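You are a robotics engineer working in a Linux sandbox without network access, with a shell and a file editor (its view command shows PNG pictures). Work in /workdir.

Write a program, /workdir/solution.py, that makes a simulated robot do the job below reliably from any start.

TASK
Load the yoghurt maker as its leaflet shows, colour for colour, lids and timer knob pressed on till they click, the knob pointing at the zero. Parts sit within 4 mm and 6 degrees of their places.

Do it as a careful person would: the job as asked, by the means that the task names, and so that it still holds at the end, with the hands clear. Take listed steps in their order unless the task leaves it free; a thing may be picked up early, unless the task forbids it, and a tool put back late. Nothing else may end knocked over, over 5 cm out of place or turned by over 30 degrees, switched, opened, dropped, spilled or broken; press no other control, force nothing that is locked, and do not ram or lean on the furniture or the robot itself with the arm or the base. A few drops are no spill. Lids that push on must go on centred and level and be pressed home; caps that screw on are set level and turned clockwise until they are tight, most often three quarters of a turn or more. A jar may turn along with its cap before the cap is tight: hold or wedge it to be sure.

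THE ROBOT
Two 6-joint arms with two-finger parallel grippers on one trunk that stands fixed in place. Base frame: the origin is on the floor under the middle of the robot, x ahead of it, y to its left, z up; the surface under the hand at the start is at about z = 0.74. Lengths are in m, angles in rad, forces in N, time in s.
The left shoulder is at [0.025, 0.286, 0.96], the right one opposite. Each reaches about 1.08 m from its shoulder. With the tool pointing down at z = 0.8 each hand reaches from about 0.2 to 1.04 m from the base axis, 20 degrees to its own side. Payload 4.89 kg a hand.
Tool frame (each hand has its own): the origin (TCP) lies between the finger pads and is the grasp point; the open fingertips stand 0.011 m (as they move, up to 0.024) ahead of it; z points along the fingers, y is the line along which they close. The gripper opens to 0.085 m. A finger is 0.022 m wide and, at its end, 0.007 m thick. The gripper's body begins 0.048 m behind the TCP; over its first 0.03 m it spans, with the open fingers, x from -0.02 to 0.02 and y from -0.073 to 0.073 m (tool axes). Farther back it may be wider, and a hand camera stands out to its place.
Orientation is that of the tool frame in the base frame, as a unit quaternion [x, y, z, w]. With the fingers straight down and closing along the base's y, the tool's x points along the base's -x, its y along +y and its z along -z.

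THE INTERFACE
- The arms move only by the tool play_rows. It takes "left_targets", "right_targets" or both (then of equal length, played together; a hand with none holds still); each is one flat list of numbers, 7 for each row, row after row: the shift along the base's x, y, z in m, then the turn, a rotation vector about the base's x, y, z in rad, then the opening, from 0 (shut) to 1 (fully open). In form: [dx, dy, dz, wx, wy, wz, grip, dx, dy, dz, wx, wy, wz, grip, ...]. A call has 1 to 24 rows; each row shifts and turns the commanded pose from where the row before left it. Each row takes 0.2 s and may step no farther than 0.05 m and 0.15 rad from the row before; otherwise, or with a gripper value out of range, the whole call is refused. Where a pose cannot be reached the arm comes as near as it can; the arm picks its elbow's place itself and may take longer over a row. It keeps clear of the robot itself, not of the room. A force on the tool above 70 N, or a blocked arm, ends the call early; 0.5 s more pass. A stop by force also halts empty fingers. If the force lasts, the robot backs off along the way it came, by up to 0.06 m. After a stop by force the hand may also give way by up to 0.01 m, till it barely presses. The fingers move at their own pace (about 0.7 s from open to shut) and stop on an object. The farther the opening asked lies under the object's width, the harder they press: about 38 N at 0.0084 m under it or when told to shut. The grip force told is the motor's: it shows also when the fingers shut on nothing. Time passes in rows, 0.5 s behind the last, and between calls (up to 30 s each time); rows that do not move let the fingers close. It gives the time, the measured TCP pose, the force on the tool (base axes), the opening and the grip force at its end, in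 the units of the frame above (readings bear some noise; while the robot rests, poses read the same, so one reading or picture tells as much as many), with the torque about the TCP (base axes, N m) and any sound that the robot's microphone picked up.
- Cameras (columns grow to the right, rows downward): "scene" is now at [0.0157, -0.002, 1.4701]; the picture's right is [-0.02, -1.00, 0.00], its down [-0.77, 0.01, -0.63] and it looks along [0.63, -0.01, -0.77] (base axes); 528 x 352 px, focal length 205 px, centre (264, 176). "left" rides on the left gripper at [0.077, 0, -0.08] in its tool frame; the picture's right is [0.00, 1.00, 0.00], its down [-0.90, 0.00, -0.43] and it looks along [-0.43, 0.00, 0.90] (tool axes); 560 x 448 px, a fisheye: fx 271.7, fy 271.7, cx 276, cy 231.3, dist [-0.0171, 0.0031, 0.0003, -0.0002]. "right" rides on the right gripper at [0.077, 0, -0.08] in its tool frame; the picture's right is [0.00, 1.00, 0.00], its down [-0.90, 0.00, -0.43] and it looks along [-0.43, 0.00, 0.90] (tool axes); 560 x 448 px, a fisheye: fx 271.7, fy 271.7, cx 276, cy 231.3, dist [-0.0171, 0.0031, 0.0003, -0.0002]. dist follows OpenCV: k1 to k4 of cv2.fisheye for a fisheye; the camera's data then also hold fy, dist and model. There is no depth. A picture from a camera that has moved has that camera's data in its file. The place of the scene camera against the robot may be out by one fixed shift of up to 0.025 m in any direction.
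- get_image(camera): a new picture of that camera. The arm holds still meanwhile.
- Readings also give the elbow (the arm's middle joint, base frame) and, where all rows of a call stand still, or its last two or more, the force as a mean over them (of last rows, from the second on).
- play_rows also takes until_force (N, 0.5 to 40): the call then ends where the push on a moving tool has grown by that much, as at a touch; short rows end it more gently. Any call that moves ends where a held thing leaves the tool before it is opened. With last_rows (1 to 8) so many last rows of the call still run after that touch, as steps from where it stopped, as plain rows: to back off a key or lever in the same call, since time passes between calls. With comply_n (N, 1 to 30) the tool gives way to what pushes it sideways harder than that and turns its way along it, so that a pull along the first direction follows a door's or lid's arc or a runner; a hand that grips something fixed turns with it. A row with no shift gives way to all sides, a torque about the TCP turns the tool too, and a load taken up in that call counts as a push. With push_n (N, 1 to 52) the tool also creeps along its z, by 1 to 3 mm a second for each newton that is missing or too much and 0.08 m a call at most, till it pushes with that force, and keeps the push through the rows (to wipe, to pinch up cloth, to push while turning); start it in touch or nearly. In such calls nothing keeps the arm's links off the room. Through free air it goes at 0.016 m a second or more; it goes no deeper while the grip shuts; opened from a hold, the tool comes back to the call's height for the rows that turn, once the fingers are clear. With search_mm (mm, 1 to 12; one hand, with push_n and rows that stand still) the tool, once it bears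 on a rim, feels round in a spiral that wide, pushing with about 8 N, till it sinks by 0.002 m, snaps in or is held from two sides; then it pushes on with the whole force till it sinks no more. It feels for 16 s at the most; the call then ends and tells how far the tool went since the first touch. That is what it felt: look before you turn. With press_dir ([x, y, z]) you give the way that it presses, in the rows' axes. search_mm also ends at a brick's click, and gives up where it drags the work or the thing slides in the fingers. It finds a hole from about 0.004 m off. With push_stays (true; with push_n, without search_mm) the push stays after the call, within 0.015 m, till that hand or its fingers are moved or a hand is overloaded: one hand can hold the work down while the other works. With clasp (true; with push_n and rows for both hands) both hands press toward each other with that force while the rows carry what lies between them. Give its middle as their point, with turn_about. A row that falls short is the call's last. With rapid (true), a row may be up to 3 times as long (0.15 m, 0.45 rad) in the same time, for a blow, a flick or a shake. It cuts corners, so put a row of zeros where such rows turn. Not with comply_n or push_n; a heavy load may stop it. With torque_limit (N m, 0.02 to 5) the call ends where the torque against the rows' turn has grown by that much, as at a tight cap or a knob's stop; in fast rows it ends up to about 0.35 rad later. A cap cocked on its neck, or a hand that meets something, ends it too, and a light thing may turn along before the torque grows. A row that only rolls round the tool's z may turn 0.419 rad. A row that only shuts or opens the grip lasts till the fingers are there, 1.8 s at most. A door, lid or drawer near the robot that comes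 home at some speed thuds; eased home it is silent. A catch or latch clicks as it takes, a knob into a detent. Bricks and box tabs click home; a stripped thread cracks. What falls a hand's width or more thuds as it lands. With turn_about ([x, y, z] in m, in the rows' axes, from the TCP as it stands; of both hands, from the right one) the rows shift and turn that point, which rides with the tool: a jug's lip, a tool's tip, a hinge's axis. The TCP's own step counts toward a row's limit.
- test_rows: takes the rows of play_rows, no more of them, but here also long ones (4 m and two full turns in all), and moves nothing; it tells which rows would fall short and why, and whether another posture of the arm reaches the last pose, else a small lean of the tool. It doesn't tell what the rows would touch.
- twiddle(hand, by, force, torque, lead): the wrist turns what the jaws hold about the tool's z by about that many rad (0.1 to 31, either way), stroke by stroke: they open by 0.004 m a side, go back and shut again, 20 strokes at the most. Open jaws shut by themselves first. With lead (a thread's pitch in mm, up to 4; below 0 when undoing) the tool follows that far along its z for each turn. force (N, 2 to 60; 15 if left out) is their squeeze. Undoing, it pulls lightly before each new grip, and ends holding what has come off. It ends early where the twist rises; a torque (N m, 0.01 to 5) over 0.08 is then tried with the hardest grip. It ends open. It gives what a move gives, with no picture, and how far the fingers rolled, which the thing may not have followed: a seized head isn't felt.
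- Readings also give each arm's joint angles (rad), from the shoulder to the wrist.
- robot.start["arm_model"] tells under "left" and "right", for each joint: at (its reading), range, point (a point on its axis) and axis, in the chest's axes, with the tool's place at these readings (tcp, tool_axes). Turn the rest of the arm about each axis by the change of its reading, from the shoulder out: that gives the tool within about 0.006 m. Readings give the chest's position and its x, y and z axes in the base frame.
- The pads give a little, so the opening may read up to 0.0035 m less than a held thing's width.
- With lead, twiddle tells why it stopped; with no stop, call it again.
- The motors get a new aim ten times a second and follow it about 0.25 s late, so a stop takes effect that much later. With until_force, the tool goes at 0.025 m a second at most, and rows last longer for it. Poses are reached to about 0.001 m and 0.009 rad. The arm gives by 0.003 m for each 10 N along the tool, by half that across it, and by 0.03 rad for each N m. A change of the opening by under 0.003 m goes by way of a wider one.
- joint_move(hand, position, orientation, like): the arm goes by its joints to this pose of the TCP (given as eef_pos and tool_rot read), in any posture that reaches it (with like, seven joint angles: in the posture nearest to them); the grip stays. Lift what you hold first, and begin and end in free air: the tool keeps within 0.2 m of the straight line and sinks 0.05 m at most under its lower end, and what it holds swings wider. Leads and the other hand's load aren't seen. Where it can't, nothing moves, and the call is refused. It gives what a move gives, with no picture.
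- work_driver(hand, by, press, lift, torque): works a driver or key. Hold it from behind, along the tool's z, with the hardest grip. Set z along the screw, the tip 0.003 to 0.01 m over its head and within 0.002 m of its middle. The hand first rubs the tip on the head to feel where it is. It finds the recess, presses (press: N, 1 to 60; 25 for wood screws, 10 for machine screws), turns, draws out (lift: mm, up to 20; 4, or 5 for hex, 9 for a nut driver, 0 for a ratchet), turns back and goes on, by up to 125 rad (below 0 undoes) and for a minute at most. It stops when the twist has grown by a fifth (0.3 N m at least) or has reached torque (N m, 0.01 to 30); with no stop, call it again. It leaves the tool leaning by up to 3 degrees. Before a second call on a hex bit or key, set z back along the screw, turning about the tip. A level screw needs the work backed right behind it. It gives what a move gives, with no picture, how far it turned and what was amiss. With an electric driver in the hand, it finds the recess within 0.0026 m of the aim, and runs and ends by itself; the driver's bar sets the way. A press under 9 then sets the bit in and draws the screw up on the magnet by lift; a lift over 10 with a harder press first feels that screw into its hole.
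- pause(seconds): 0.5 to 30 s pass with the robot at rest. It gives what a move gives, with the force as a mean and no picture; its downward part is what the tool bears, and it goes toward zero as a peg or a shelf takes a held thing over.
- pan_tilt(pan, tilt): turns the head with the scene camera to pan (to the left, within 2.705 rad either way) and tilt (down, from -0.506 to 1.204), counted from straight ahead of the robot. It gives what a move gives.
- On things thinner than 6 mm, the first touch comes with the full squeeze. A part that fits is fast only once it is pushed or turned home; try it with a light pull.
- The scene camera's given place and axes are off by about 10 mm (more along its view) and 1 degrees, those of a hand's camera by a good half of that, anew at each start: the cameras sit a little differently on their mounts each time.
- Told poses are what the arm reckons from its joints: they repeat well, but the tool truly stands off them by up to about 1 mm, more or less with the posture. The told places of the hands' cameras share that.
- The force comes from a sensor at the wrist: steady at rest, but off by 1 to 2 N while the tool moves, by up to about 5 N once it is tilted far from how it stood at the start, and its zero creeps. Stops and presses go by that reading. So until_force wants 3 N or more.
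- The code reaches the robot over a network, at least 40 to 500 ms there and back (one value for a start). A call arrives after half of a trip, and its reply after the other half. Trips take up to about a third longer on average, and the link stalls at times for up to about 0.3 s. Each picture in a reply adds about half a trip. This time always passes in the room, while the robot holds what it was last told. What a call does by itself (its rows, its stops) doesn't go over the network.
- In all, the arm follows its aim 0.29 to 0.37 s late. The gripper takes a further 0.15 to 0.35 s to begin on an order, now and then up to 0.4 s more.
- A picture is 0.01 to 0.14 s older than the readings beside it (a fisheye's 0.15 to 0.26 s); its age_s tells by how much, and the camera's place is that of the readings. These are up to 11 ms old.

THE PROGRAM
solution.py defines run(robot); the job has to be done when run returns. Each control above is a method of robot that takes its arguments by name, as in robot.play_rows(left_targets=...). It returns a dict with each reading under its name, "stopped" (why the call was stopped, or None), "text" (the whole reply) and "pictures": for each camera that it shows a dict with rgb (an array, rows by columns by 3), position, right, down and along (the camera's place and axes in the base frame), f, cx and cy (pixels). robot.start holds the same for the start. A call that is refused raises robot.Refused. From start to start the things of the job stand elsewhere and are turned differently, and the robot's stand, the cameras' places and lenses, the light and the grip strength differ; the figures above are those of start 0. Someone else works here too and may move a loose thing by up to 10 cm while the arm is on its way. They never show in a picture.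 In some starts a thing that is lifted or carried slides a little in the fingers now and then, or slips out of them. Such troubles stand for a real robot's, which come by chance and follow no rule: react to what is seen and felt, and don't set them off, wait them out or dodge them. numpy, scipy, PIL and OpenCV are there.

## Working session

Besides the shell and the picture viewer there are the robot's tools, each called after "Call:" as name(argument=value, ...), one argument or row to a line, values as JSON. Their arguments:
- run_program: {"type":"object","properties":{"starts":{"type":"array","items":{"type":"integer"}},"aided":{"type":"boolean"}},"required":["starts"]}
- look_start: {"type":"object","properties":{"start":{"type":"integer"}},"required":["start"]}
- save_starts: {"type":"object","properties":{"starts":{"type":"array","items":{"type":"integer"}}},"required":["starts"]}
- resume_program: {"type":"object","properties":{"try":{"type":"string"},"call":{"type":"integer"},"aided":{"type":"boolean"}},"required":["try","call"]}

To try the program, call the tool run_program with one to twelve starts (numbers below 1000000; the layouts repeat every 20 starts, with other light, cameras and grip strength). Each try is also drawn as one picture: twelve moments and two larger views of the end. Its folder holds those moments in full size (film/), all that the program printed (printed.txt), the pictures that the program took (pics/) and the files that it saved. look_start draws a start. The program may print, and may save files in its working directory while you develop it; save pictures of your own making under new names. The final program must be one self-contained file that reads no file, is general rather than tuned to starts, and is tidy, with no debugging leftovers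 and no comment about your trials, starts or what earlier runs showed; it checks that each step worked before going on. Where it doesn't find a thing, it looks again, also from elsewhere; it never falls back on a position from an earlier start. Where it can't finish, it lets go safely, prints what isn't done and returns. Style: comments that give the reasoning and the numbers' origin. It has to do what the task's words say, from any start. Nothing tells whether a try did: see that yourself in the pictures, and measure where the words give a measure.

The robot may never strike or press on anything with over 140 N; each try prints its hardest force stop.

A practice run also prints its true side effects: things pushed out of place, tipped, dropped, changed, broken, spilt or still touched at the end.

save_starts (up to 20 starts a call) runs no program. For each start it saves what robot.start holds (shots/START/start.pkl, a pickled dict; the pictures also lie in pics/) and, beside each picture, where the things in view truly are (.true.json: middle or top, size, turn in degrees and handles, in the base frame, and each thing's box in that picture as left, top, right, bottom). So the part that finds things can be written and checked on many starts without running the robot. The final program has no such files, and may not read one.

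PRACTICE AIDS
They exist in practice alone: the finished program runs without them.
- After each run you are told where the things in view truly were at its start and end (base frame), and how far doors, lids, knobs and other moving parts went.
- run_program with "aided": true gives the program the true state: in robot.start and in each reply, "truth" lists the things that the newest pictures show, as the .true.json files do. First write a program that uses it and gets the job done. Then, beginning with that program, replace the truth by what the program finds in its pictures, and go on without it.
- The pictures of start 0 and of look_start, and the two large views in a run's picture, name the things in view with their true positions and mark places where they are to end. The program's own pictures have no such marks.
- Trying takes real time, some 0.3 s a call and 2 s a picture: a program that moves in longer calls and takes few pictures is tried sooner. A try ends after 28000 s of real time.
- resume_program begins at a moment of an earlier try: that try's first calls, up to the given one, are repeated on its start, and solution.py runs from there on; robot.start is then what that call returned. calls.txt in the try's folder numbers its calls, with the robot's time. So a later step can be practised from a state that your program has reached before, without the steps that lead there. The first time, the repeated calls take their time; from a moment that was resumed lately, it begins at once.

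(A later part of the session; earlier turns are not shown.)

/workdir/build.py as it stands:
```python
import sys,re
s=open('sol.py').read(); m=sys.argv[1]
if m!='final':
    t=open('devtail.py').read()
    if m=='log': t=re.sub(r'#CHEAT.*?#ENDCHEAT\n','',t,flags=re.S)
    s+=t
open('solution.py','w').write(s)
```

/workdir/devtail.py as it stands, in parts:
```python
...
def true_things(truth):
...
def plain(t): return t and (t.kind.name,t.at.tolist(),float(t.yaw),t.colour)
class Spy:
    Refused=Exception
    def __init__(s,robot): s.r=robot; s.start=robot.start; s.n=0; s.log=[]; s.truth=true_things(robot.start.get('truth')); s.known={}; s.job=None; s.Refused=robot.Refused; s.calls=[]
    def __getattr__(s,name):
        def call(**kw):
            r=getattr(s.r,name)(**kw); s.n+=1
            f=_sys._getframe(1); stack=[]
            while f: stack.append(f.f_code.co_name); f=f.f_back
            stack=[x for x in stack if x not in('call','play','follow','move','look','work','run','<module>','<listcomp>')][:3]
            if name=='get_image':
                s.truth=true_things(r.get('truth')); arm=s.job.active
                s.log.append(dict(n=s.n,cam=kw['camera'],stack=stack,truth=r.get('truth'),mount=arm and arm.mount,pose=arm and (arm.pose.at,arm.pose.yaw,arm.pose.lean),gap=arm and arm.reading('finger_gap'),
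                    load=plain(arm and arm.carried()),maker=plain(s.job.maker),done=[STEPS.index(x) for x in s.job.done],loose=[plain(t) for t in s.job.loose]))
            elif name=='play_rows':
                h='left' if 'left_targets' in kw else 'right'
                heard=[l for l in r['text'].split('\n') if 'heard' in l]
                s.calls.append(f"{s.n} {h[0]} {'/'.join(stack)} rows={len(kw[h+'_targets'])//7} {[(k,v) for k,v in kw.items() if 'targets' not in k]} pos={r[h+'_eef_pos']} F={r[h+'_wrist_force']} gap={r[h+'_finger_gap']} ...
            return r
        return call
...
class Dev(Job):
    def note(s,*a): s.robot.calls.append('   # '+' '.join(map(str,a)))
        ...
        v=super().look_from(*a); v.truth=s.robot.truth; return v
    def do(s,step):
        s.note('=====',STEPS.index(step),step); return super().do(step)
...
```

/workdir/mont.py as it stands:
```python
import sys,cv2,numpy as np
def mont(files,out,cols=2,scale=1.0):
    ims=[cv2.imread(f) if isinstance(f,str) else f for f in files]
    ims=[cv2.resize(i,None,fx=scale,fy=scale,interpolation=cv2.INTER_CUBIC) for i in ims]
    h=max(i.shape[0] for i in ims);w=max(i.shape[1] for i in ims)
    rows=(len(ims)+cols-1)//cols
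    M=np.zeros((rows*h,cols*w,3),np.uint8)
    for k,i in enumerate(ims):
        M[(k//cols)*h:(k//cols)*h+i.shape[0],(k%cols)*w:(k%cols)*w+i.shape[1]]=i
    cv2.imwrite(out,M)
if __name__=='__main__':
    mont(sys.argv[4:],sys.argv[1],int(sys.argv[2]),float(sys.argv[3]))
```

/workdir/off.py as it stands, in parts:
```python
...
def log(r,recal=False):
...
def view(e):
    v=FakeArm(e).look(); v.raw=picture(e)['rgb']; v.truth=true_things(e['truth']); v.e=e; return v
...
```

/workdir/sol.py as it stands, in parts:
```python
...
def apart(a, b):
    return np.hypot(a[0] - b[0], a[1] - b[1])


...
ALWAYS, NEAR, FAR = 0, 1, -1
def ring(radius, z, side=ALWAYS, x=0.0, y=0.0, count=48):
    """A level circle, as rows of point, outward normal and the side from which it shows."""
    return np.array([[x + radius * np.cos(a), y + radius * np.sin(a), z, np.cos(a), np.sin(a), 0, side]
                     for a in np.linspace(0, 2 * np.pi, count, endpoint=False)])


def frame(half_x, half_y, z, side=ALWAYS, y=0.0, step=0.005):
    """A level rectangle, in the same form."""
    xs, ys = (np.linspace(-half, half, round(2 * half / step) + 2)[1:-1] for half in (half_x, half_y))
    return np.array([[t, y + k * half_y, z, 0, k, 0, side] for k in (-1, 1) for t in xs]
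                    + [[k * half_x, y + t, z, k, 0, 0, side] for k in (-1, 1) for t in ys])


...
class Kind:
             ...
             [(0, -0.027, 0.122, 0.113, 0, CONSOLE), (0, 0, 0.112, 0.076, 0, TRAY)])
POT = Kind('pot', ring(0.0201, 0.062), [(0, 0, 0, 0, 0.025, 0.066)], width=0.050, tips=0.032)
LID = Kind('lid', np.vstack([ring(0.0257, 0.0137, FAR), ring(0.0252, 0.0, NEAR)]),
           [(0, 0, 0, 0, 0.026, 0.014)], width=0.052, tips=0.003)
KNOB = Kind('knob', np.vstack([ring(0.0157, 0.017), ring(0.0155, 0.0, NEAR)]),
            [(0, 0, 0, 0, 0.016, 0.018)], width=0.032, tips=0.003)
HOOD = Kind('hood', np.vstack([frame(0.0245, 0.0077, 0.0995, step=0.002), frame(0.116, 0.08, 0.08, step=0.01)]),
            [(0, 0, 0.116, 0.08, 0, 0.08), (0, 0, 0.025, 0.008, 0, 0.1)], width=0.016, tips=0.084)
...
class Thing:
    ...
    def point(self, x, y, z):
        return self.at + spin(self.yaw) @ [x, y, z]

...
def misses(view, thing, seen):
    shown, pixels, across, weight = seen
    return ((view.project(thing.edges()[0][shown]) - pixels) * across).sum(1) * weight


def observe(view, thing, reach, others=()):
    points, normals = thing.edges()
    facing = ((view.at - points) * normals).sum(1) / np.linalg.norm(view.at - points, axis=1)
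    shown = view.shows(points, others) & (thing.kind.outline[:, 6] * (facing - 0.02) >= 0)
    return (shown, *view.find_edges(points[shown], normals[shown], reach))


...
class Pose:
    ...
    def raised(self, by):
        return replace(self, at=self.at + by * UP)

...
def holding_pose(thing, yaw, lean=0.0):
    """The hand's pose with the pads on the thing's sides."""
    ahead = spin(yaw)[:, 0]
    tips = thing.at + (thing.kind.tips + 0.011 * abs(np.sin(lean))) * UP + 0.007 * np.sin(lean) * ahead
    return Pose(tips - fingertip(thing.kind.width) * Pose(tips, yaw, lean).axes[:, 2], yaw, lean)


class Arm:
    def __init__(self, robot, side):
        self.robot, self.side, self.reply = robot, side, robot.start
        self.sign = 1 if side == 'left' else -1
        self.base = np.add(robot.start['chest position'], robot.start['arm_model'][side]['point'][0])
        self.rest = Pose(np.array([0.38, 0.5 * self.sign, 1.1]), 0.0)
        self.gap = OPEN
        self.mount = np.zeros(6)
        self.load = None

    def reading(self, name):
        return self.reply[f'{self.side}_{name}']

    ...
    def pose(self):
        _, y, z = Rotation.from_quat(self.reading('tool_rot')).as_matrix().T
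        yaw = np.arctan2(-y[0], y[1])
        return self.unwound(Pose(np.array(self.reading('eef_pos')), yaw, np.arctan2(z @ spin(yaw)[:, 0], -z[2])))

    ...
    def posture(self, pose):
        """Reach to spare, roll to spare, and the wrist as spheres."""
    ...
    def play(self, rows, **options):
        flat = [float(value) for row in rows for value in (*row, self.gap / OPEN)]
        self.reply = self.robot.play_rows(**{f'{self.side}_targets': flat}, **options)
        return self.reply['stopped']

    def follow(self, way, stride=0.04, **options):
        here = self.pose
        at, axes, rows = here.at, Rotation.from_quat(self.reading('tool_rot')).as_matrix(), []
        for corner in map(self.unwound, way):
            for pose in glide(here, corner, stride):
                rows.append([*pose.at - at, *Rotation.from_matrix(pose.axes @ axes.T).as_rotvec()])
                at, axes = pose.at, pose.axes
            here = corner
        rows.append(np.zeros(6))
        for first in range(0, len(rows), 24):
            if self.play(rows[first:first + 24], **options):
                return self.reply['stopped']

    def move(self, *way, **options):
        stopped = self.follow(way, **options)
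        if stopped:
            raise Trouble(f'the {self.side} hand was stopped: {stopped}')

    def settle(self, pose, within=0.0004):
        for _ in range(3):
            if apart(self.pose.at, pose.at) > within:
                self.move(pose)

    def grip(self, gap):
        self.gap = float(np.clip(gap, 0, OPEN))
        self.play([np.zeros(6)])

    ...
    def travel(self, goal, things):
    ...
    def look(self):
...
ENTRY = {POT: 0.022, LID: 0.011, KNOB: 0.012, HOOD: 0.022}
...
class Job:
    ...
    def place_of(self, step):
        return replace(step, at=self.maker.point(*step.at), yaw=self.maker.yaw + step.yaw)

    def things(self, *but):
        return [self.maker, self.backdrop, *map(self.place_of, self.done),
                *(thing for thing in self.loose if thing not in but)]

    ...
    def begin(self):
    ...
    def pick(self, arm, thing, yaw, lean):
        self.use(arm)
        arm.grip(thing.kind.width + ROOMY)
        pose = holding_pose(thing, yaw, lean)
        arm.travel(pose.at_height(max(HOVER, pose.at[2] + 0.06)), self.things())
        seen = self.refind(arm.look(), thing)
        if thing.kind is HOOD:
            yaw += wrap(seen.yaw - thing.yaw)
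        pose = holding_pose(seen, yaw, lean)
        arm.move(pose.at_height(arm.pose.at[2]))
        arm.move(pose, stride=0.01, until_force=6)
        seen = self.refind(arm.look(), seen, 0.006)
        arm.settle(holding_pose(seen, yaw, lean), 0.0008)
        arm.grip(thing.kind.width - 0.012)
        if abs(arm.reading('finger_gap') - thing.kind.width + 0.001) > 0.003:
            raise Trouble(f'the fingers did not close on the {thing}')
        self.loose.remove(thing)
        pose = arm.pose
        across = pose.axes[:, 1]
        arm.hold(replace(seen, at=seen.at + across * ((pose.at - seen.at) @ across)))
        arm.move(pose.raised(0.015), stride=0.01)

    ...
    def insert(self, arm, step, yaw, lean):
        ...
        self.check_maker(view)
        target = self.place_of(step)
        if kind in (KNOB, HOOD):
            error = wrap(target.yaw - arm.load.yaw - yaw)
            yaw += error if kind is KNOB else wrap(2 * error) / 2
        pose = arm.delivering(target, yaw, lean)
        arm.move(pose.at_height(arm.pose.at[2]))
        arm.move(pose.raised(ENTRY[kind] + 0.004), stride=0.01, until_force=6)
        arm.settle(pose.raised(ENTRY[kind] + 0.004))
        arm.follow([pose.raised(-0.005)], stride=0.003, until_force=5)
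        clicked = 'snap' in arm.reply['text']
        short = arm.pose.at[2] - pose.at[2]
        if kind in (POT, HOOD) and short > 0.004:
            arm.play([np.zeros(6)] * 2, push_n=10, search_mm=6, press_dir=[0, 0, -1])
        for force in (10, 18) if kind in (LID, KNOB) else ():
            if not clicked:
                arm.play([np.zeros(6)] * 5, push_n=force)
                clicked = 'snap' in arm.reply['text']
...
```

View /workdir/v/a.png

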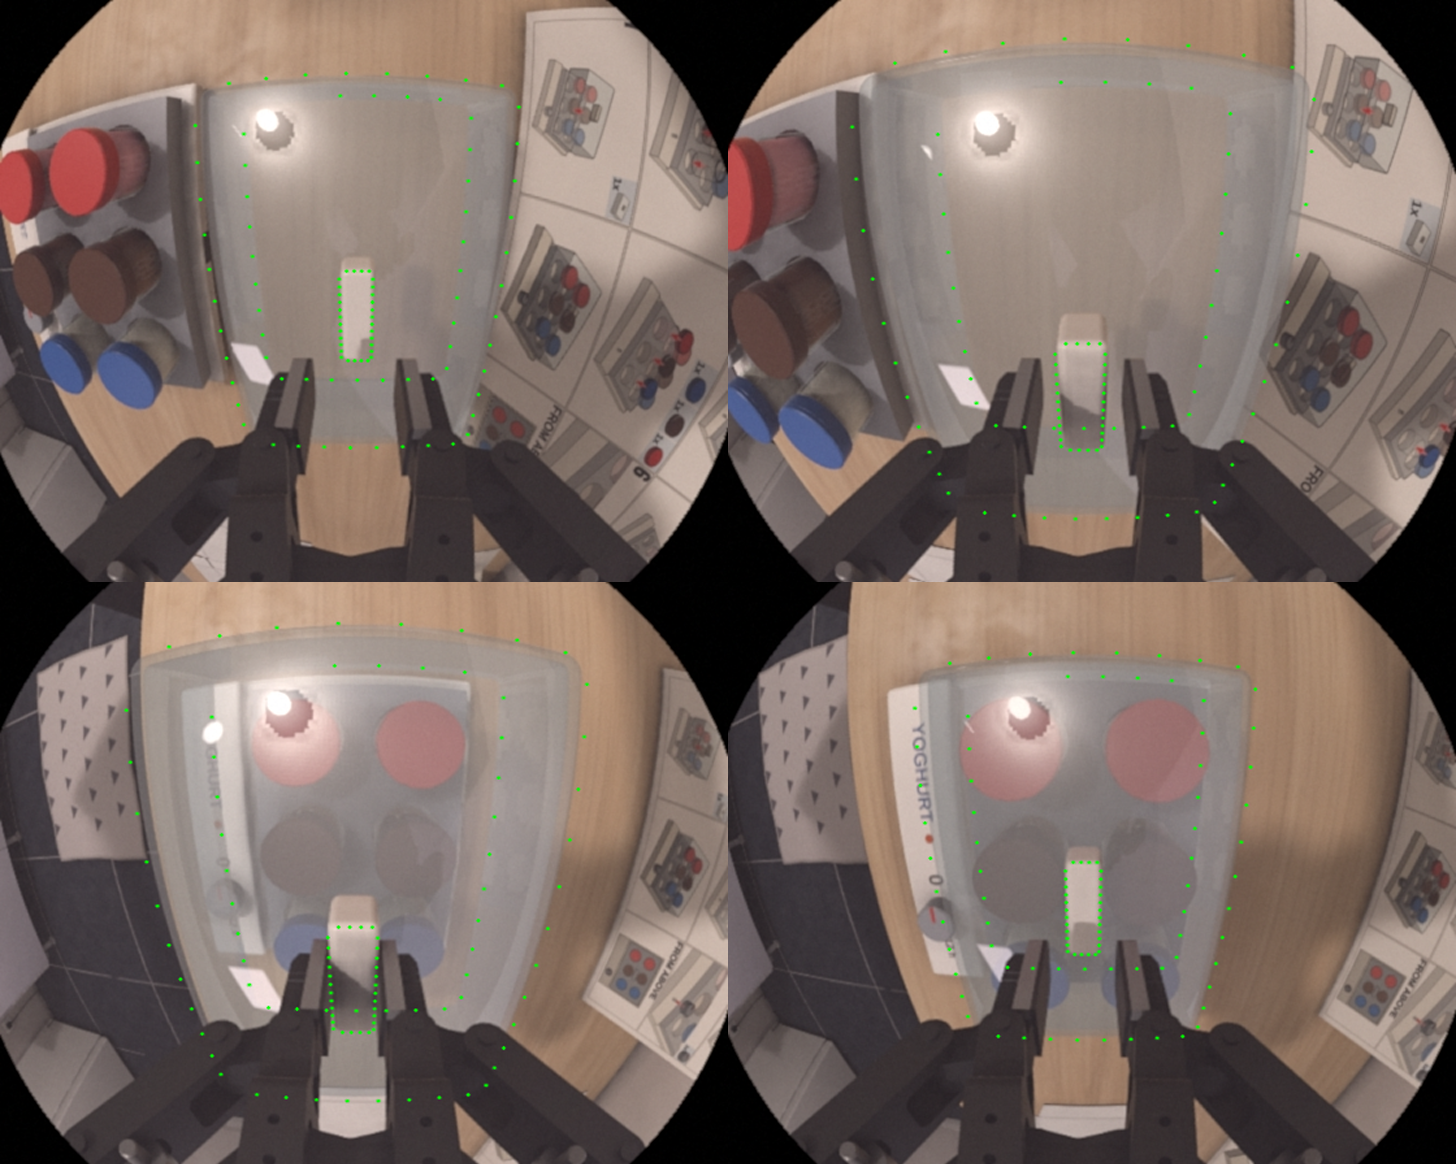

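```bash
cd /workdir; cat > t8.py <<'E'
from off import *
runs=[int(a) for a in sys.argv[1:]]
V=[view(e) for r in runs for e in log(r,r<12) if len(e['done'])>=13 or 'survey' in e['stack']]
def dims(name,x,side,step):
    x=np.array(x,float); base=frame(x[0]/1e3,x[1]/1e3,0,side,step=step); n=base[:,3:6]
    def th(t,x):
        o=base.copy(); o[:,0]+=n[:,0]*(x[0]-x0[0])/1e3; o[:,1]+=n[:,1]*(x[1]-x0[1])/1e3; o[:,2]=x[2]/1e3
        return replace(t,kind=replace(HOOD,outline=o))
    x0=x.copy(); O=[(v,t) for v in V for t in v.truth if t.kind is HOOD and np.linalg.norm(v.at-t.at)<0.36]
    for reach in(5,3,2):
        seen=[observe(v,th(t,x),reach) for v,t in O]
        S=least_squares(lambda x:np.concatenate([misses(v,th(t,x),s) for (v,t),s in zip(O,seen)]),x,loss='soft_l1',f_scale=0.5); x=S.x
    print(name,len(O),np.round(x,2),np.round(np.median(np.abs(S.fun)),2),'strength',np.round(np.mean(np.concatenate([s[3] for s in seen])),2))
dims('top',[115,79,79],FAR,0.006); dims('top near',[115,79,79],NEAR,0.006); dims('foot near',[116,80,0],NEAR,0.006); dims('handle',[24.5,7.7,99.5],FAR,0.002); dims('handle near',[24.5,7.7,99.5],NEAR,0.002); dims('handle foot',[25,8,80],NEAR,0.002)
E
python3 t8.py 11
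```

```text
top 7 [115.33  78.87  77.98] 0.42 strength 0.8
top near 7 [115.  79.  79.] nan strength nan
foot near 7 [116.   168.94 144.26] nan strength nan
handle 7 [23.57  7.42 99.96] 0.38 strength 0.85
handle near 7 [24.52  6.26 97.32] 0.25 strength 0.93
handle foot 7 [23.32  5.64 76.62] 0.18 strength 0.76
numpy/_core/fromnumeric.py:3860: RuntimeWarning: Mean of empty slice.
  return _methods._mean(a, axis=axis, dtype=dtype,
numpy/_core/_methods.py:144: RuntimeWarning: invalid value encountered in scalar divide
  ret = ret.dtype.type(ret / rcount)
```

```bash
cd /workdir; awk '/===== 2 /,/===== 4 /' runs/011_start4/trace.txt | grep -v '#' | cut -c1-230; awk '/===== 12 /,0' runs/011_start4/trace.txt | grep -v '#' | grep -E 'until|push' | cut -c1-230
```

```text
98 l grip/pick/do rows=1 [] pos=[0.6805, 0.0158, 0.8895] F=[-0.9, -0.2, -0.4] gap=0.064 0.1  
99 l travel/pick/do rows=19 [] pos=[0.4088, 0.1452, 0.8903] F=[0.2, 0.2, -0.3] gap=0.064 0.2  
101 l pick/do/do rows=2 [] pos=[0.4097, 0.1452, 0.8902] F=[-0.1, 0.6, -0.6] gap=0.064 0.0  
102 l pick/do/do rows=11 [('until_force', 6)] pos=[0.4097, 0.1443, 0.7929] F=[-0.2, -0.6, -0.3] gap=0.0636 0.1  
104 l grip/pick/do rows=1 [] pos=[0.4098, 0.1443, 0.7932] F=[0.0, 0.7, 0.3] gap=0.0496 35.9  
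105 l pick/do/do rows=3 [] pos=[0.4093, 0.1442, 0.8083] F=[0.3, -0.1, -2.6] gap=0.0496 35.8  
106 l travel/insert/do rows=23 [] pos=[0.731, -0.0344, 0.8898] F=[-0.5, -0.2, -1.7] gap=0.0496 35.7  
108 l insert/do/do rows=2 [] pos=[0.7311, -0.0356, 0.8897] F=[0.6, 0.2, -1.8] gap=0.0496 35.8  
109 l insert/do/do rows=7 [('until_force', 6)] pos=[0.7312, -0.0346, 0.8394] F=[-0.3, -0.3, -1.7] gap=0.0496 36.1  
110 l insert/do/do rows=12 [('until_force', 5)] pos=[0.731, -0.0346, 0.8134] F=[0.3, -0.3, -0.7] gap=0.0496 35.4 stopped in row 12 (left hand): the force on the tool changed by as much as was asked; the commanded pose now lies on 
111 l grip/release/insert rows=1 [] pos=[0.731, -0.0345, 0.8134] F=[-0.1, -0.1, -0.2] gap=0.058 0.1  
112 l release/insert/do rows=5 [] pos=[0.7315, -0.0346, 0.8902] F=[-0.5, -0.1, -1.5] gap=0.058 0.0  
114 l travel/use/pick rows=24 [] pos=[0.4945, 0.3262, 1.0324] F=[-0.1, -0.5, -0.7] gap=0.058 0.0  
115 l travel/use/pick rows=13 [] pos=[0.3812, 0.4993, 1.1008] F=[0.5, -1.0, 0.0] gap=0.058 0.1  
116 r grip/pick/do rows=1 [] pos=[0.3812, -0.5002, 1.0999] F=[0.3, -0.9, 0.0] gap=0.0663 0.0  
117 r travel/pick/do rows=24 [] pos=[0.7489, -0.2977, 0.9483] F=[-0.3, -0.6, 0.8] gap=0.0663 0.0  
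118 r travel/pick/do rows=11 [] pos=[0.8928, -0.2186, 0.8889] F=[0.3, -0.4, -0.3] gap=0.0663 0.1  
120 r pick/do/do rows=2 [] pos=[0.8928, -0.2198, 0.8887] F=[-0.1, -0.8, 0.1] gap=0.0663 0.1  
121 r pick/do/do rows=14 [('until_force', 6)] pos=[0.8931, -0.2194, 0.7637] F=[-0.1, -0.6, 0.1] gap=0.0659 0.1  
123 r settle/pick/do rows=2 [] pos=[0.8921, -0.2194, 0.7636] F=[0.1, -0.5, -0.1] gap=0.0663 0.1  
124 r grip/pick/do rows=1 [] pos=[0.892, -0.2194, 0.7638] F=[0.0, -0.4, 0.0] gap=0.0517 36.0  
125 r pick/do/do rows=3 [] pos=[0.8919, -0.2194, 0.7793] F=[0.0, -0.4, -0.2] gap=0.0517 35.5  
126 r travel/insert/do rows=24 [] pos=[0.6293, 0.0663, 0.8892] F=[0.6, -0.5, -0.6] gap=0.0517 35.7  
127 r travel/insert/do rows=1 [] pos=[0.6293, 0.0659, 0.8893] F=[0.1, -0.3, 0.1] gap=0.0517 34.9  
129 r insert/do/do rows=2 [] pos=[0.6305, 0.0658, 0.8893] F=[0.0, 0.1, 0.1] gap=0.0517 36.0  
130 r insert/do/do rows=5 [('until_force', 6)] pos=[0.6307, 0.0658, 0.8551] F=[0.5, -0.5, -0.1] gap=0.0517 35.6  
131 r settle/insert/do rows=2 [] pos=[0.6296, 0.065, 0.8552] F=[0.1, -0.3, -0.3] gap=0.0517 35.9  
132 r settle/insert/do rows=2 [] pos=[0.6307, 0.066, 0.8541] F=[-0.1, -0.5, 0.1] gap=0.0517 36.2  
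133 r settle/insert/do rows=2 [] pos=[0.6308, 0.065, 0.8552] F=[0.2, -0.3, -0.7] gap=0.0517 36.3  
134 r insert/do/do rows=8 [('until_force', 5)] pos=[0.6299, 0.0654, 0.8397] F=[0.3, 0.2, -0.9] gap=0.0517 35.8 stopped in row 8 (right hand): the force on the tool changed by as much as was asked; the commanded pose now lies on th
135 r grip/release/insert rows=1 [] pos=[0.6299, 0.0653, 0.8398] F=[0.2, -0.8, 0.0] gap=0.0604 0.0  
136 r release/insert/do rows=4 [] pos=[0.63, 0.0652, 0.8906] F=[0.4, 0.0, 0.1] gap=0.0604 0.1  
308 r pick/shift/bring_near rows=14 [('until_force', 6)] pos=[0.9974, -0.0859, 0.7689] F=[0.6, 0.0, 0.9] gap=0.0464 0.0  
313 r set_down/shift/bring_near rows=10 [('until_force', 4)] pos=[0.8354, -0.0889, 0.7692] F=[0.3, 0.0, 1.8] gap=0.0315 35.9 stopped in row 10 (right hand): the force on the tool changed by as much as was asked; the commanded pose
323 r pick/do/do rows=14 [('until_force', 6)] pos=[0.8423, -0.0819, 0.7665] F=[0.1, -0.5, 0.9] gap=0.0464 0.1  
332 r insert/do/do rows=9 [('until_force', 6)] pos=[0.6151, -0.1269, 0.8129] F=[0.0, -0.2, 0.4] gap=0.0319 36.1  
336 r insert/do/do rows=9 [('until_force', 5)] pos=[0.6137, -0.1276, 0.7976] F=[-0.4, -2.3, 0.0] gap=0.0319 36.0 stopped in row 8 (right hand): the force on the tool changed by as much as was asked; the commanded pose now lies on 
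347 l pick/do/do rows=8 [('until_force', 6)] pos=[0.801, 0.1252, 0.8489] F=[-0.3, 0.0, 0.4] gap=0.03 0.0  
354 l insert/do/do rows=7 [('until_force', 6)] pos=[0.6535, -0.0085, 0.8951] F=[-0.1, 0.5, -2.6] gap=0.016 35.6  
355 l insert/do/do rows=12 [('until_force', 5)] pos=[0.6537, -0.0087, 0.8691] F=[1.1, 0.4, -3.0] gap=0.016 35.7 stopped in row 12 (left hand): the force on the tool changed by as much as was asked; the commanded pose now lies on t
```

```bash
cd /workdir; python3 - <<'E'
s=open('sol.py').read()
s=s.replace("POT = Kind('pot', ring(0.0201, 0.062)","POT = Kind('pot', ring(0.0201, 0.0622)")
s=s.replace("ring(0.0257, 0.0137, FAR), ring(0.0252, 0.0, NEAR)","ring(0.0256, 0.0138, FAR), ring(0.0251, 0.0004, NEAR)")
s=s.replace("ring(0.0157, 0.017), ring(0.0155, 0.0, NEAR)","ring(0.0154, 0.0172), ring(0.0155, 0.0, NEAR)")
s=s.replace("frame(0.0245, 0.0077, 0.0995, step=0.002), frame(0.116, 0.08, 0.08, step=0.01)","frame(0.0238, 0.0073, 0.0997, step=0.002), frame(0.1155, 0.0793, 0.079, FAR, step=0.008)")
a=s.index("    def settle(self"); b=s.index("    def grip(self")
s=s[:a]+s[b:]
s=s.replace("        arm.settle(holding_pose(seen, yaw, lean), 0.0008)\n","        if apart(holding_pose(seen, yaw, lean).at, pose.at) > 0.001:\n            arm.move(holding_pose(seen, yaw, lean))\n")
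s=s.replace("        arm.settle(pose.raised(ENTRY[kind] + 0.004))\n","")
s=s.replace('''        return self.reply['stopped']

    def follow''','''        self.aim = self.aim + np.sum(rows, 0)[:3]
        error = self.pose.at - self.aim
        self.aim += error * (1 if self.reply['stopped'] or np.linalg.norm(error) > 0.0016 else 0.2)
        return self.reply['stopped']

    def follow''')
s=s.replace("at, axes, rows = here.at, Rotation","at, axes, rows = self.aim, Rotation").replace("        self.load = None\n\n    def reading","        self.load = None\n        self.aim = self.pose.at\n\n    def reading")
open('sol.py','w').write(s)
t=open('devtail.py').read()
t=t.replace('''    def do(s,step):''','''    def begin(s):
        super().begin()
        if LEAFLET:
            a=s.active; p=Pose(s.maker.point(0,0.1,0.24),s.maker.yaw+np.pi/2,0.55)
            while a.posture(p)[0]<0.02: p=replace(p,at=p.at+0.01*(a.base-p.at)*[1,1,0])
            a.travel(p,s.things()); a.look()
    def recover(s):
        s.note('RECOVER'); super().recover()
    def do(s,step):''').replace("class Spy:","LEAFLET=True\nclass Spy:")
t=t.replace("s.truth=true_things(r.get('truth')); arm=s.job.active","""s.truth=true_things(r.get('truth')); arm=s.job.active
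                if 'survey' in stack: s.calls+=[f'   # odd {t} {t.at.round(3)} tilt {t.tilt}' for t in s.truth if t.tilt>4 or (t.at[2]>0.743 and not any(x.kind is t.kind and np.linalg.norm(s.job.place_of(x).at-t.at)<0.004 for x in s.job.done))]""")
open('devtail.py','w').write(t)
E
python3 build.py cheat
```

```text
(no output)
```

Call:
run_program(
  starts=[7,16,1,11,0,9,18,19],
  aided=true,
)

```text
start 7: the program ran to its end; ended at 470 s after 213 calls; force stops 0; side effects: yog jar5 is still touched; picture: runs/012_start7/film.png
truly, at the start (base frame, m): pink yoghurt pot middle [0.456, 0.12, 0.773], turned -174.0 degrees; brown yoghurt pot middle [0.479, 0.01, 0.773], turned -121.0 degrees; white yoghurt pot middle [0.547, 0.195, 0.773], turned 125.0 degrees; pink yoghurt pot middle [0.552, 0.059, 0.773], turned 35.0 degrees; brown yoghurt pot middle [0.637, 0.181, 0.773], turned 42.0 degrees; white yoghurt pot middle [0.655, 0.281, 0.773], turned -144.0 degrees; clear hood middle [0.854, 0.146, 0.79], turned -52.0 degrees; red pot lid middle [0.949, -0.05, 0.747], turned -131.0 degrees; brown pot lid middle [0.905, -0.208, 0.747], turned 31.0 degrees; blue pot lid middle [0.787, -0.244, 0.747], turned 141.0 degrees; red pot lid middle [0.876, -0.329, 0.747], turned 121.0 degrees; brown pot lid middle [0.891, -0.109, 0.747], turned 148.0 degrees; blue pot lid middle [1.008, -0.102, 0.747], turned 148.0 degrees; timer knob middle [1.045, 0.034, 0.749], turned 67.0 degrees; yoghurt maker middle [0.706, -0.029, 0.761], turned -45.0 degrees
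truly, at the end (base frame, m): pink yoghurt pot middle [0.649, 0.017, 0.793], turned -29.0 degrees; brown yoghurt pot middle [0.699, -0.034, 0.793], turned 115.0 degrees; white yoghurt pot middle [0.802, -0.037, 0.793], turned 115.0 degrees; pink yoghurt pot middle [0.7, 0.068, 0.793], turned 168.0 degrees; brown yoghurt pot middle [0.751, 0.015, 0.793], turned 47.0 degrees; white yoghurt pot middle [0.749, -0.082, 0.819], turned 126.0 degrees; clear hood middle [0.854, 0.146, 0.79], turned -52.0 degrees; red pot lid middle [0.949, -0.05, 0.747], turned -131.0 degrees; brown pot lid middle [0.751, 0.015, 0.823], turned 26.0 degrees; blue pot lid middle [0.802, -0.037, 0.823], turned 116.0 degrees; red pot lid middle [0.7, 0.068, 0.823], turned -125.0 degrees; brown pot lid middle [0.891, -0.109, 0.747], turned 148.0 degrees; blue pot lid middle [1.008, -0.102, 0.747], turned 148.0 degrees; timer knob middle [1.045, 0.034, 0.749], turned 67.0 degrees; yoghurt maker middle [0.706, -0.029, 0.761], turned -45.0 degrees; pizza box lid flap middle [1.031, -0.301, 0.741], turned to 0.0 degrees (shut 90.0, open 0.0)
truly, parts that move: pizza box lid flap turns from 90 (shut) to 0 (open) degrees: 0 at the start, 0 to 0 on the way, 0 at the end; pizza box left lid wing turns from 90 (shut) to 0 (open) degrees: 0 at the start, 0 to 0 on the way, 0 at the end
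white pot: the white pot did not go home
Trouble(f'the {step} did not go home')
<run_path>.Trouble: the white pot did not go home

During handling of the above exception, another exception occurred:

Traceback (most recent call last):
  File "solution.py", line 846, in run
    try: job.work()
         ~~~~~~~~^^
  File "solution.py", line 755, in work
    self.recover()
    ~~~~~~~~~~~~^^
  File "solution.py", line 817, in recover
    s.note('RECOVER'); super().recover()
                       ~~~~~~~~~~~~~~~^^
  File "solution.py", line 741, in recover
    self.set_down(arm, spot, arm.pose.yaw)
    ~~~~~~~~~~~~~^^^^^^^^^^^^^^^^^^^^^^^^^
  File "solution.py", line 682, in set_down
    arm.travel(pose.raised(0.02), self.things())
    ~~~~~~~~~~^^^^^^^^^^^^^^^^^^^^^^^^^^^^^^^^^^
  File "solution.py", line 466, in travel
    raise Trouble(f'the {self.side} hand has no clear way')
<run_path>.Trouble: the left hand has no clear way

done 8 calls 213 pics 59 fails 1 wall 243 cpu 12

start 16: the program ran to its end; ended at 850 s after 339 calls; force stops 0; side effects: none; picture: runs/012_start16/film.png
truly, at the start (base frame, m): pink yoghurt pot middle [0.553, 0.141, 0.773], turned 171.0 degrees; brown yoghurt pot middle [0.481, -0.06, 0.773], turned 133.0 degrees; white yoghurt pot middle [0.738, 0.181, 0.773], turned -82.0 degrees; pink yoghurt pot middle [0.447, 0.046, 0.773], turned 104.0 degrees; brown yoghurt pot middle [0.647, 0.218, 0.773], turned 85.0 degrees; white yoghurt pot middle [0.621, 0.091, 0.773], turned -129.0 degrees; clear hood middle [0.86, 0.06, 0.79], turned 131.0 degrees; red pot lid middle [0.989, -0.182, 0.747], turned 29.0 degrees; brown pot lid middle [0.907, -0.308, 0.747], turned -36.0 degrees; blue pot lid middle [0.751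, -0.33, 0.747], turned -33.0 degrees; red pot lid middle [0.838, -0.377, 0.747], turned 153.0 degrees; brown pot lid middle [0.859, -0.245, 0.747], turned 149.0 degrees; blue pot lid middle [1.092, -0.201, 0.747], turned 97.0 degrees; yoghurt maker middle [0.706, -0.1, 0.761], turned -45.0 degrees; yoghurt maker leaflet middle [0.988, 0.231, 0.873], turned -46.0 degrees
truly, at the end (base frame, m): pink yoghurt pot middle [0.65, -0.054, 0.793], turned -145.0 degrees; brown yoghurt pot middle [0.7, -0.105, 0.793], turned 14.0 degrees; white yoghurt pot middle [0.751, -0.156, 0.793], turned -147.0 degrees; pink yoghurt pot middle [0.7, -0.004, 0.793], turned -116.0 degrees; brown yoghurt pot middle [0.751, -0.056, 0.793], turned 85.0 degrees; white yoghurt pot middle [0.803, -0.106, 0.793], turned -163.0 degrees; clear hood middle [0.725, -0.081, 0.81], turned 134.0 degrees; red pot lid middle [0.65, -0.054, 0.823], turned -153.0 degrees; brown pot lid middle [0.751, -0.056, 0.823], turned -31.0 degrees; blue pot lid middle [0.803, -0.106, 0.823], turned -48.0 degrees; red pot lid middle [0.7, -0.004, 0.823], turned -91.0 degrees; brown pot lid middle [0.7, -0.105, 0.823], turned 58.0 degrees; blue pot lid middle [0.751, -0.156, 0.823], turned 2.0 degrees; timer knob middle [0.684, -0.2, 0.78], turned -47.0 degrees
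truly, parts that move: pizza box lid flap turns from 90 (shut) to 0 (open) degrees: 0 at the start, 0 to 0 on the way, 0 at the end; pizza box left lid wing turns from 90 (shut) to 0 (open) degrees: 0 at the start, 0 to 0 on the way, 0 at the end; pizza box lid turns from 90 (shut) to 0 (open) degrees: 0 at the start, 0 to 0 on the way, 0 at the end; pizza box right lid wing turns from 90 (shut) to 0 (open) degrees: 0 at the start, 0 to 0 on the way, 0 at the end
done 14 calls 339 pics 86 fails 2 wall 397 cpu 18

start 1: the program ran to its end; ended at 718 s after 335 calls; force stops 0; side effects: none; picture: runs/012_start1/film.png
truly, at the start (base frame, m): pink yoghurt pot middle [0.395, 0.238, 0.773], turned -44.0 degrees; brown yoghurt pot middle [0.424, 0.088, 0.773], turned 152.0 degrees; white yoghurt pot middle [0.527, 0.312, 0.773], turned 157.0 degrees; pink yoghurt pot middle [0.665, 0.344, 0.773], turned -42.0 degrees; brown yoghurt pot middle [0.566, 0.236, 0.773], turned 120.0 degrees; white yoghurt pot middle [0.478, 0.185, 0.773], turned 38.0 degrees; clear hood middle [0.794, 0.202, 0.79], turned -50.0 degrees; red pot lid middle [0.846, -0.016, 0.747], turned -144.0 degrees; brown pot lid middle [0.906, -0.087, 0.747], turned -35.0 degrees; blue pot lid middle [0.72, -0.195, 0.747], turned -148.0 degrees; red pot lid middle [0.86, -0.177, 0.747], turned 119.0 degrees; brown pot lid middle [0.792, -0.089, 0.747], turned 134.0 degrees; blue pot lid middle [1.041, -0.067, 0.747], turned -162.0 degrees; timer knob middle [0.903, 0.075, 0.749], turned 22.0 degrees; yoghurt maker middle [0.636, 0.042, 0.761], turned -45.0 degrees
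truly, at the end (base frame, m): pink yoghurt pot middle [0.578, 0.086, 0.793], turned 87.0 degrees; brown yoghurt pot middle [0.681, 0.087, 0.793], turned 172.0 degrees; white yoghurt pot middle [0.68, -0.015, 0.793], turned 17.0 degrees; pink yoghurt pot middle [0.63, 0.138, 0.793], turned 63.0 degrees; brown yoghurt pot middle [0.629, 0.036, 0.793], turned -35.0 degrees; white yoghurt pot middle [0.731, 0.035, 0.793], turned 33.0 degrees; clear hood middle [0.655, 0.063, 0.81], turned -45.0 degrees; red pot lid middle [0.63, 0.138, 0.823], turned -54.0 degrees; brown pot lid middle [0.629, 0.036, 0.823], turned -135.0 degrees; blue pot lid middle [0.731, 0.035, 0.823], turned -178.0 degrees; red pot lid middle [0.578, 0.086, 0.823], turned -71.0 degrees; brown pot lid middle [0.681, 0.087, 0.823], turned 120.0 degrees; blue pot lid middle [0.68, -0.015, 0.823], turned 98.0 degrees; timer knob middle [0.613, -0.059, 0.78], turned -48.0 degrees
truly, parts that move: pizza box lid flap turns from 90 (shut) to 0 (open) degrees: 0 at the start, 0 to 0 on the way, 0 at the end; pizza box left lid wing turns from 90 (shut) to 0 (open) degrees: 0 at the start, 0 to 0 on the way, 0 at the end; pizza box lid turns from 90 (shut) to 0 (open) degrees: 0 at the start, 0 to 0 on the way, 0 at the end; pizza box right lid wing turns from 90 (shut) to 0 (open) degrees: 0 at the start, 0 to 0 on the way, 0 at the end
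done 14 calls 335 pics 86 fails 2 wall 357 cpu 19

start 11: the program ran to its end; ended at 851 s after 421 calls; force stops 0; side effects: none; picture: runs/012_start11/film.png
truly, at the start (base frame, m): pink yoghurt pot middle [0.586, 0.202, 0.773], turned -42.0 degrees; brown yoghurt pot middle [0.405, 0.16, 0.773], turned 179.0 degrees; white yoghurt pot middle [0.505, 0.227, 0.773], turned -155.0 degrees; pink yoghurt pot middle [0.476, 0.087, 0.773], turned 125.0 degrees; brown yoghurt pot middle [0.542, 0.309, 0.773], turned -114.0 degrees; white yoghurt pot middle [0.657, 0.324, 0.773], turned -5.0 degrees; clear hood middle [0.806, 0.203, 0.79], turned 128.0 degrees; red pot lid middle [0.901, 0.044, 0.747], turned -169.0 degrees; brown pot lid middle [0.927, -0.157, 0.747], turned 125.0 degrees; blue pot lid middle [0.744, -0.189, 0.747], turned 30.0 degrees; red pot lid middle [0.877, -0.227, 0.747], turned -152.0 degrees; brown pot lid middle [0.876, -0.071, 0.747], turned -87.0 degrees; blue pot lid middle [1.05, -0.105, 0.747], turned 43.0 degrees; timer knob middle [0.995, 0.003, 0.749], turned 58.0 degrees; yoghurt maker middle [0.671, 0.006, 0.761], turned -45.0 degrees; yoghurt maker leaflet middle [0.99, 0.31, 0.873], turned -45.0 degrees
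truly, at the end (base frame, m): pink yoghurt pot middle [0.663, 0.101, 0.793], turned 152.0 degrees; brown yoghurt pot middle [0.715, 0.05, 0.793], turned -166.0 degrees; white yoghurt pot middle [0.715, -0.053, 0.793], turned 70.0 degrees; pink yoghurt pot middle [0.613, 0.049, 0.793], turned -60.0 degrees; brown yoghurt pot middle [0.663, -0.001, 0.793], turned 105.0 degrees; white yoghurt pot middle [0.766, -0.001, 0.793], turned -20.0 degrees; clear hood middle [0.689, 0.025, 0.81], turned 135.0 degrees; red pot lid middle [0.613, 0.049, 0.823], turned -2.0 degrees; brown pot lid middle [0.663, -0.001, 0.823], turned 30.0 degrees; blue pot lid middle [0.766, -0.001, 0.823], turned 0.0 degrees; red pot lid middle [0.663, 0.101, 0.823], turned -47.0 degrees; brown pot lid middle [0.715, 0.05, 0.823], turned -102.0 degrees; blue pot lid middle [0.715, -0.053, 0.823], turned -53.0 degrees; timer knob middle [0.648, -0.096, 0.78], turned -47.0 degrees
truly, parts that move: pizza box lid flap turns from 90 (shut) to 0 (open) degrees: 0 at the start, 0 to 0 on the way, 0 at the end; pizza box left lid wing turns from 90 (shut) to 0 (open) degrees: 0 at the start, 0 to 0 on the way, 0 at the end; pizza box lid turns from 90 (shut) to 0 (open) degrees: 0 at the start, 0 to 0 on the way, 0 at the end; pizza box right lid wing turns from 90 (shut) to 0 (open) degrees: 0 at the start, 0 to 0 on the way, 0 at the end
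pink pot: moved (truth)
pink pot: the pink pot did not go home
done 14 calls 421 pics 109 fails 2 wall 442 cpu 23

start 0: the program ran to its end; ended at 715 s after 351 calls; force stops 0; side effects: none; picture: runs/012_start0/film.png
truly, at the start (base frame, m): pink yoghurt pot middle [0.357, 0.005, 0.773], turned 143.0 degrees; brown yoghurt pot middle [0.423, -0.043, 0.773], turned -8.0 degrees; white yoghurt pot middle [0.411, 0.093, 0.773], turned -43.0 degrees; pink yoghurt pot middle [0.621, 0.136, 0.773], turned 67.0 degrees; brown yoghurt pot middle [0.689, 0.213, 0.773], turned 54.0 degrees; white yoghurt pot middle [0.51, 0.088, 0.773], turned 42.0 degrees; clear hood middle [0.793, 0.046, 0.79], turned 133.0 degrees; red pot lid middle [0.852, -0.133, 0.747], turned -34.0 degrees; brown pot lid middle [0.825, -0.311, 0.747], turned 44.0 degrees; blue pot lid middle [0.696, -0.313, 0.747], turned 33.0 degrees; red pot lid middle [0.846, -0.41, 0.747], turned -180.0 degrees; brown pot lid middle [0.784, -0.214, 0.747], turned 141.0 degrees; blue pot lid middle [0.924, -0.189, 0.747], turned 80.0 degrees; timer knob middle [1.024, -0.056, 0.749], turned -150.0 degrees; yoghurt maker middle [0.636, -0.1, 0.761], turned -45.0 degrees; pizza box lid flap middle [0.96, -0.372, 0.741], turned to 0.0 degrees (shut 90.0, open 0.0)
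truly, at the end (base frame, m): pink yoghurt pot middle [0.579, -0.054, 0.793], turned -72.0 degrees; brown yoghurt pot middle [0.681, -0.055, 0.793], turned 28.0 degrees; white yoghurt pot middle [0.732, -0.105, 0.793], turned -38.0 degrees; pink yoghurt pot middle [0.629, -0.004, 0.793], turned -169.0 degrees; brown yoghurt pot middle [0.628, -0.105, 0.793], turned -51.0 degrees; white yoghurt pot middle [0.68, -0.156, 0.793], turned -82.0 degrees; clear hood middle [0.655, -0.081, 0.81], turned 135.0 degrees; red pot lid middle [0.579, -0.054, 0.823], turned -169.0 degrees; brown pot lid middle [0.628, -0.105, 0.823], turned -46.0 degrees; blue pot lid middle [0.732, -0.105, 0.823], turned 13.0 degrees; red pot lid middle [0.629, -0.004, 0.823], turned -60.0 degrees; brown pot lid middle [0.681, -0.055, 0.823], turned 136.0 degrees; blue pot lid middle [0.68, -0.156, 0.823], turned -16.0 degrees; timer knob middle [0.613, -0.2, 0.78], turned -47.0 degrees
truly, parts that move: pizza box lid flap turns from 90 (shut) to 0 (open) degrees: 0 at the start, 0 to 0 on the way, 0 at the end; pizza box left lid wing turns from 90 (shut) to 0 (open) degrees: 0 at the start, 0 to 0 on the way, 0 at the end; pizza box right lid wing turns from 90 (shut) to 0 (open) degrees: 0 at the start, 0 to 0 on the way, 0 at the end; pizza box lid turns from 90 (shut) to 0 (open) degrees: 0 at the start, 0 to 0 on the way, 0 at the end
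knob: moved (truth)
done 14 calls 351 pics 92 fails 2 wall 365 cpu 16

start 9: the program ran to its end; ended at 731 s after 329 calls; force stops 0; side effects: none; picture: runs/012_start9/film.png
truly, at the start (base frame, m): pink yoghurt pot middle [0.597, 0.106, 0.773], turned 58.0 degrees; brown yoghurt pot middle [0.445, 0.015, 0.773], turned -171.0 degrees; white yoghurt pot middle [0.475, 0.115, 0.773], turned 124.0 degrees; pink yoghurt pot middle [0.642, 0.255, 0.773], turned -76.0 degrees; brown yoghurt pot middle [0.508, 0.19, 0.773], turned -30.0 degrees; white yoghurt pot middle [0.533, 0.065, 0.773], turned 143.0 degrees; clear hood middle [0.835, 0.1, 0.79], turned 135.0 degrees; red pot lid middle [0.902, -0.134, 0.747], turned -162.0 degrees; brown pot lid middle [0.938, -0.255, 0.747], turned 117.0 degrees; blue pot lid middle [0.719, -0.266, 0.747], turned 98.0 degrees; red pot lid middle [0.793, -0.322, 0.747], turned -116.0 degrees; brown pot lid middle [0.814, -0.194, 0.747], turned 167.0 degrees; blue pot lid middle [0.995, -0.073, 0.747], turned 117.0 degrees; timer knob middle [0.932, -0.016, 0.749], turned 134.0 degrees; yoghurt maker middle [0.671, -0.064, 0.761], turned -45.0 degrees; yoghurt maker leaflet middle [0.929, 0.286, 0.873], turned -44.0 degrees
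truly, at the end (base frame, m): pink yoghurt pot middle [0.614, -0.019, 0.793], turned -107.0 degrees; brown yoghurt pot middle [0.717, -0.02, 0.793], turned -141.0 degrees; white yoghurt pot middle [0.716, -0.122, 0.793], turned -6.0 degrees; pink yoghurt pot middle [0.664, 0.031, 0.793], turned 40.0 degrees; brown yoghurt pot middle [0.663, -0.071, 0.793], turned -163.0 degrees; white yoghurt pot middle [0.766, -0.072, 0.793], turned 133.0 degrees; clear hood middle [0.691, -0.044, 0.81], turned 135.0 degrees; red pot lid middle [0.614, -0.019, 0.823], turned 8.0 degrees; brown pot lid middle [0.663, -0.071, 0.823], turned 29.0 degrees; blue pot lid middle [0.766, -0.072, 0.823], turned 83.0 degrees; red pot lid middle [0.664, 0.031, 0.823], turned -2.0 degrees; brown pot lid middle [0.717, -0.02, 0.823], turned 163.0 degrees; blue pot lid middle [0.716, -0.122, 0.823], turned 17.0 degrees; timer knob middle [0.648, -0.165, 0.78], turned -48.0 degrees
truly, parts that move: pizza box lid flap turns from 90 (shut) to 0 (open) degrees: 0 at the start, 0 to 0 on the way, 0 at the end; pizza box left lid wing turns from 90 (shut) to 0 (open) degrees: 0 at the start, 0 to 0 on the way, 0 at the end; pizza box lid turns from 90 (shut) to 0 (open) degrees: 0 at the start, 0 to 0 on the way, 0 at the end; pizza box right lid wing turns from 90 (shut) to 0 (open) degrees: 0 at the start, 0 to 0 on the way, 0 at the end
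done 14 calls 329 pics 84 fails 0 wall 376 cpu 17

start 18: the program ran to its end; ended at 925 s after 386 calls; force stops 0; side effects: none; picture: runs/012_start18/film.png
truly, at the start (base frame, m): pink yoghurt pot middle [0.379, 0.312, 0.773], turned -30.0 degrees; brown yoghurt pot middle [0.389, 0.216, 0.773], turned 102.0 degrees; white yoghurt pot middle [0.676, 0.215, 0.773], turned 143.0 degrees; pink yoghurt pot middle [0.523, 0.313, 0.773], turned -37.0 degrees; brown yoghurt pot middle [0.688, 0.306, 0.773], turned 82.0 degrees; white yoghurt pot middle [0.486, 0.227, 0.773], turned 69.0 degrees; clear hood middle [0.7, 0.02, 0.79], turned 89.0 degrees; red pot lid middle [0.583, -0.159, 0.747], turned 86.0 degrees; brown pot lid middle [0.521, -0.247, 0.747], turned 132.0 degrees; blue pot lid middle [0.421, -0.16, 0.747], turned -149.0 degrees; red pot lid middle [0.431, -0.283, 0.747], turned 145.0 degrees; brown pot lid middle [0.499, -0.146, 0.747], turned -1.0 degrees; blue pot lid middle [0.725, -0.271, 0.747], turned -61.0 degrees; timer knob middle [0.658, -0.202, 0.749], turned -176.0 degrees; yoghurt maker middle [0.479, 0.03, 0.761], turned -90.0 degrees; pizza box lid flap middle [0.516, -0.392, 0.741], turned to 0.0 degrees (shut 90.0, open 0.0)
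truly, at the end (base frame, m): pink yoghurt pot middle [0.47, 0.103, 0.793], turned -153.0 degrees; brown yoghurt pot middle [0.542, 0.03, 0.793], turned 62.0 degrees; white yoghurt pot middle [0.543, -0.042, 0.793], turned 83.0 degrees; pink yoghurt pot middle [0.543, 0.102, 0.793], turned 23.0 degrees; brown yoghurt pot middle [0.469, 0.03, 0.793], turned 65.0 degrees; white yoghurt pot middle [0.47, -0.042, 0.793], turned -111.0 degrees; clear hood middle [0.506, 0.03, 0.81], turned 90.0 degrees; red pot lid middle [0.47, 0.103, 0.823], turned -155.0 degrees; brown pot lid middle [0.542, 0.03, 0.823], turned 132.0 degrees; blue pot lid middle [0.543, -0.042, 0.823], turned -175.0 degrees; red pot lid middle [0.543, 0.102, 0.823], turned -100.0 degrees; brown pot lid middle [0.469, 0.03, 0.823], turned 84.0 degrees; blue pot lid middle [0.47, -0.042, 0.823], turned 165.0 degrees; timer knob middle [0.392, -0.025, 0.78], turned -89.0 degrees; pizza box left lid wing middle [0.408, -0.502, 0.741], turned to 0.0 degrees (shut 90.0, open 0.0); pizza box left back ear middle [0.398, -0.624, 0.741], turned to 0.0 degrees (shut 90.0, open 0.0)
truly, parts that move: pizza box lid flap turns from 90 (shut) to 0 (open) degrees: 0 at the start, 0 to 0 on the way, 0 at the end; pizza box left lid wing turns from 90 (shut) to 0 (open) degrees: 0 at the start, 0 to 0 on the way, 0 at the end; pizza box left back ear turns from 90 (shut) to 0 (open) degrees: 0 at the start, 0 to 0 on the way, 0 at the end; pizza box right lid wing turns from 90 (shut) to 0 (open) degrees: 0 at the start, 0 to 0 on the way, 0 at the end; pizza box lid turns from 90 (shut) to 0 (open) degrees: 0 at the start, 0 to 0 on the way, 0 at the end
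pink pot: the pink pot did not go home
brown pot: the brown pot did not go home
done 14 calls 386 pics 102 fails 5 wall 451 cpu 16

start 19: the program ran to its end; ended at 718 s after 334 calls; force stops 0; side effects: none; picture: runs/012_start19/film.png
truly, at the start (base frame, m): pink yoghurt pot middle [0.424, 0.054, 0.773], turned 142.0 degrees; brown yoghurt pot middle [0.533, 0.04, 0.773], turned 103.0 degrees; white yoghurt pot middle [0.509, 0.15, 0.773], turned 154.0 degrees; pink yoghurt pot middle [0.559, 0.219, 0.773], turned 82.0 degrees; brown yoghurt pot middle [0.64, 0.273, 0.773], turned -61.0 degrees; white yoghurt pot middle [0.616, 0.146, 0.773], turned 150.0 degrees; clear hood middle [0.807, 0.104, 0.79], turned 137.0 degrees; red pot lid middle [0.869, -0.124, 0.747], turned 151.0 degrees; brown pot lid middle [0.945, -0.267, 0.747], turned 84.0 degrees; blue pot lid middle [0.756, -0.268, 0.747], turned 2.0 degrees; red pot lid middle [0.844, -0.32, 0.747], turned -76.0 degrees; brown pot lid middle [0.824, -0.202, 0.747], turned 129.0 degrees; blue pot lid middle [1.013, -0.094, 0.747], turned -127.0 degrees; timer knob middle [0.961, -0.036, 0.749], turned -105.0 degrees; yoghurt maker middle [0.671, -0.064, 0.761], turned -45.0 degrees; yoghurt maker leaflet middle [0.939, 0.284, 0.873], turned -43.0 degrees
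truly, at the end (base frame, m): pink yoghurt pot middle [0.664, 0.031, 0.793], turned -78.0 degrees; brown yoghurt pot middle [0.717, -0.02, 0.793], turned 123.0 degrees; white yoghurt pot middle [0.716, -0.122, 0.793], turned 79.0 degrees; pink yoghurt pot middle [0.615, -0.02, 0.793], turned -138.0 degrees; brown yoghurt pot middle [0.664, -0.07, 0.793], turned -151.0 degrees; white yoghurt pot middle [0.767, -0.071, 0.793], turned 145.0 degrees; clear hood middle [0.689, -0.045, 0.81], turned 135.0 degrees; red pot lid middle [0.615, -0.02, 0.823], turned -37.0 degrees; brown pot lid middle [0.664, -0.07, 0.823], turned -5.0 degrees; blue pot lid middle [0.767, -0.071, 0.823], turned -18.0 degrees; red pot lid middle [0.664, 0.031, 0.823], turned 35.0 degrees; brown pot lid middle [0.717, -0.02, 0.823], turned 124.0 degrees; blue pot lid middle [0.716, -0.122, 0.823], turned 132.0 degrees; timer knob middle [0.648, -0.165, 0.78], turned -49.0 degrees
truly, parts that move: pizza box lid flap turns from 90 (shut) to 0 (open) degrees: 0 at the start, 0 to 0 on the way, 0 at the end; pizza box left lid wing turns from 90 (shut) to 0 (open) degrees: 0 at the start, 0 to 0 on the way, 0 at the end; pizza box lid turns from 90 (shut) to 0 (open) degrees: 0 at the start, 0 to 0 on the way, 0 at the end; pizza box right lid wing turns from 90 (shut) to 0 (open) degrees: 0 at the start, 0 to 0 on the way, 0 at the end
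done 14 calls 334 pics 84 fails 1 wall 372 cpu 18
```

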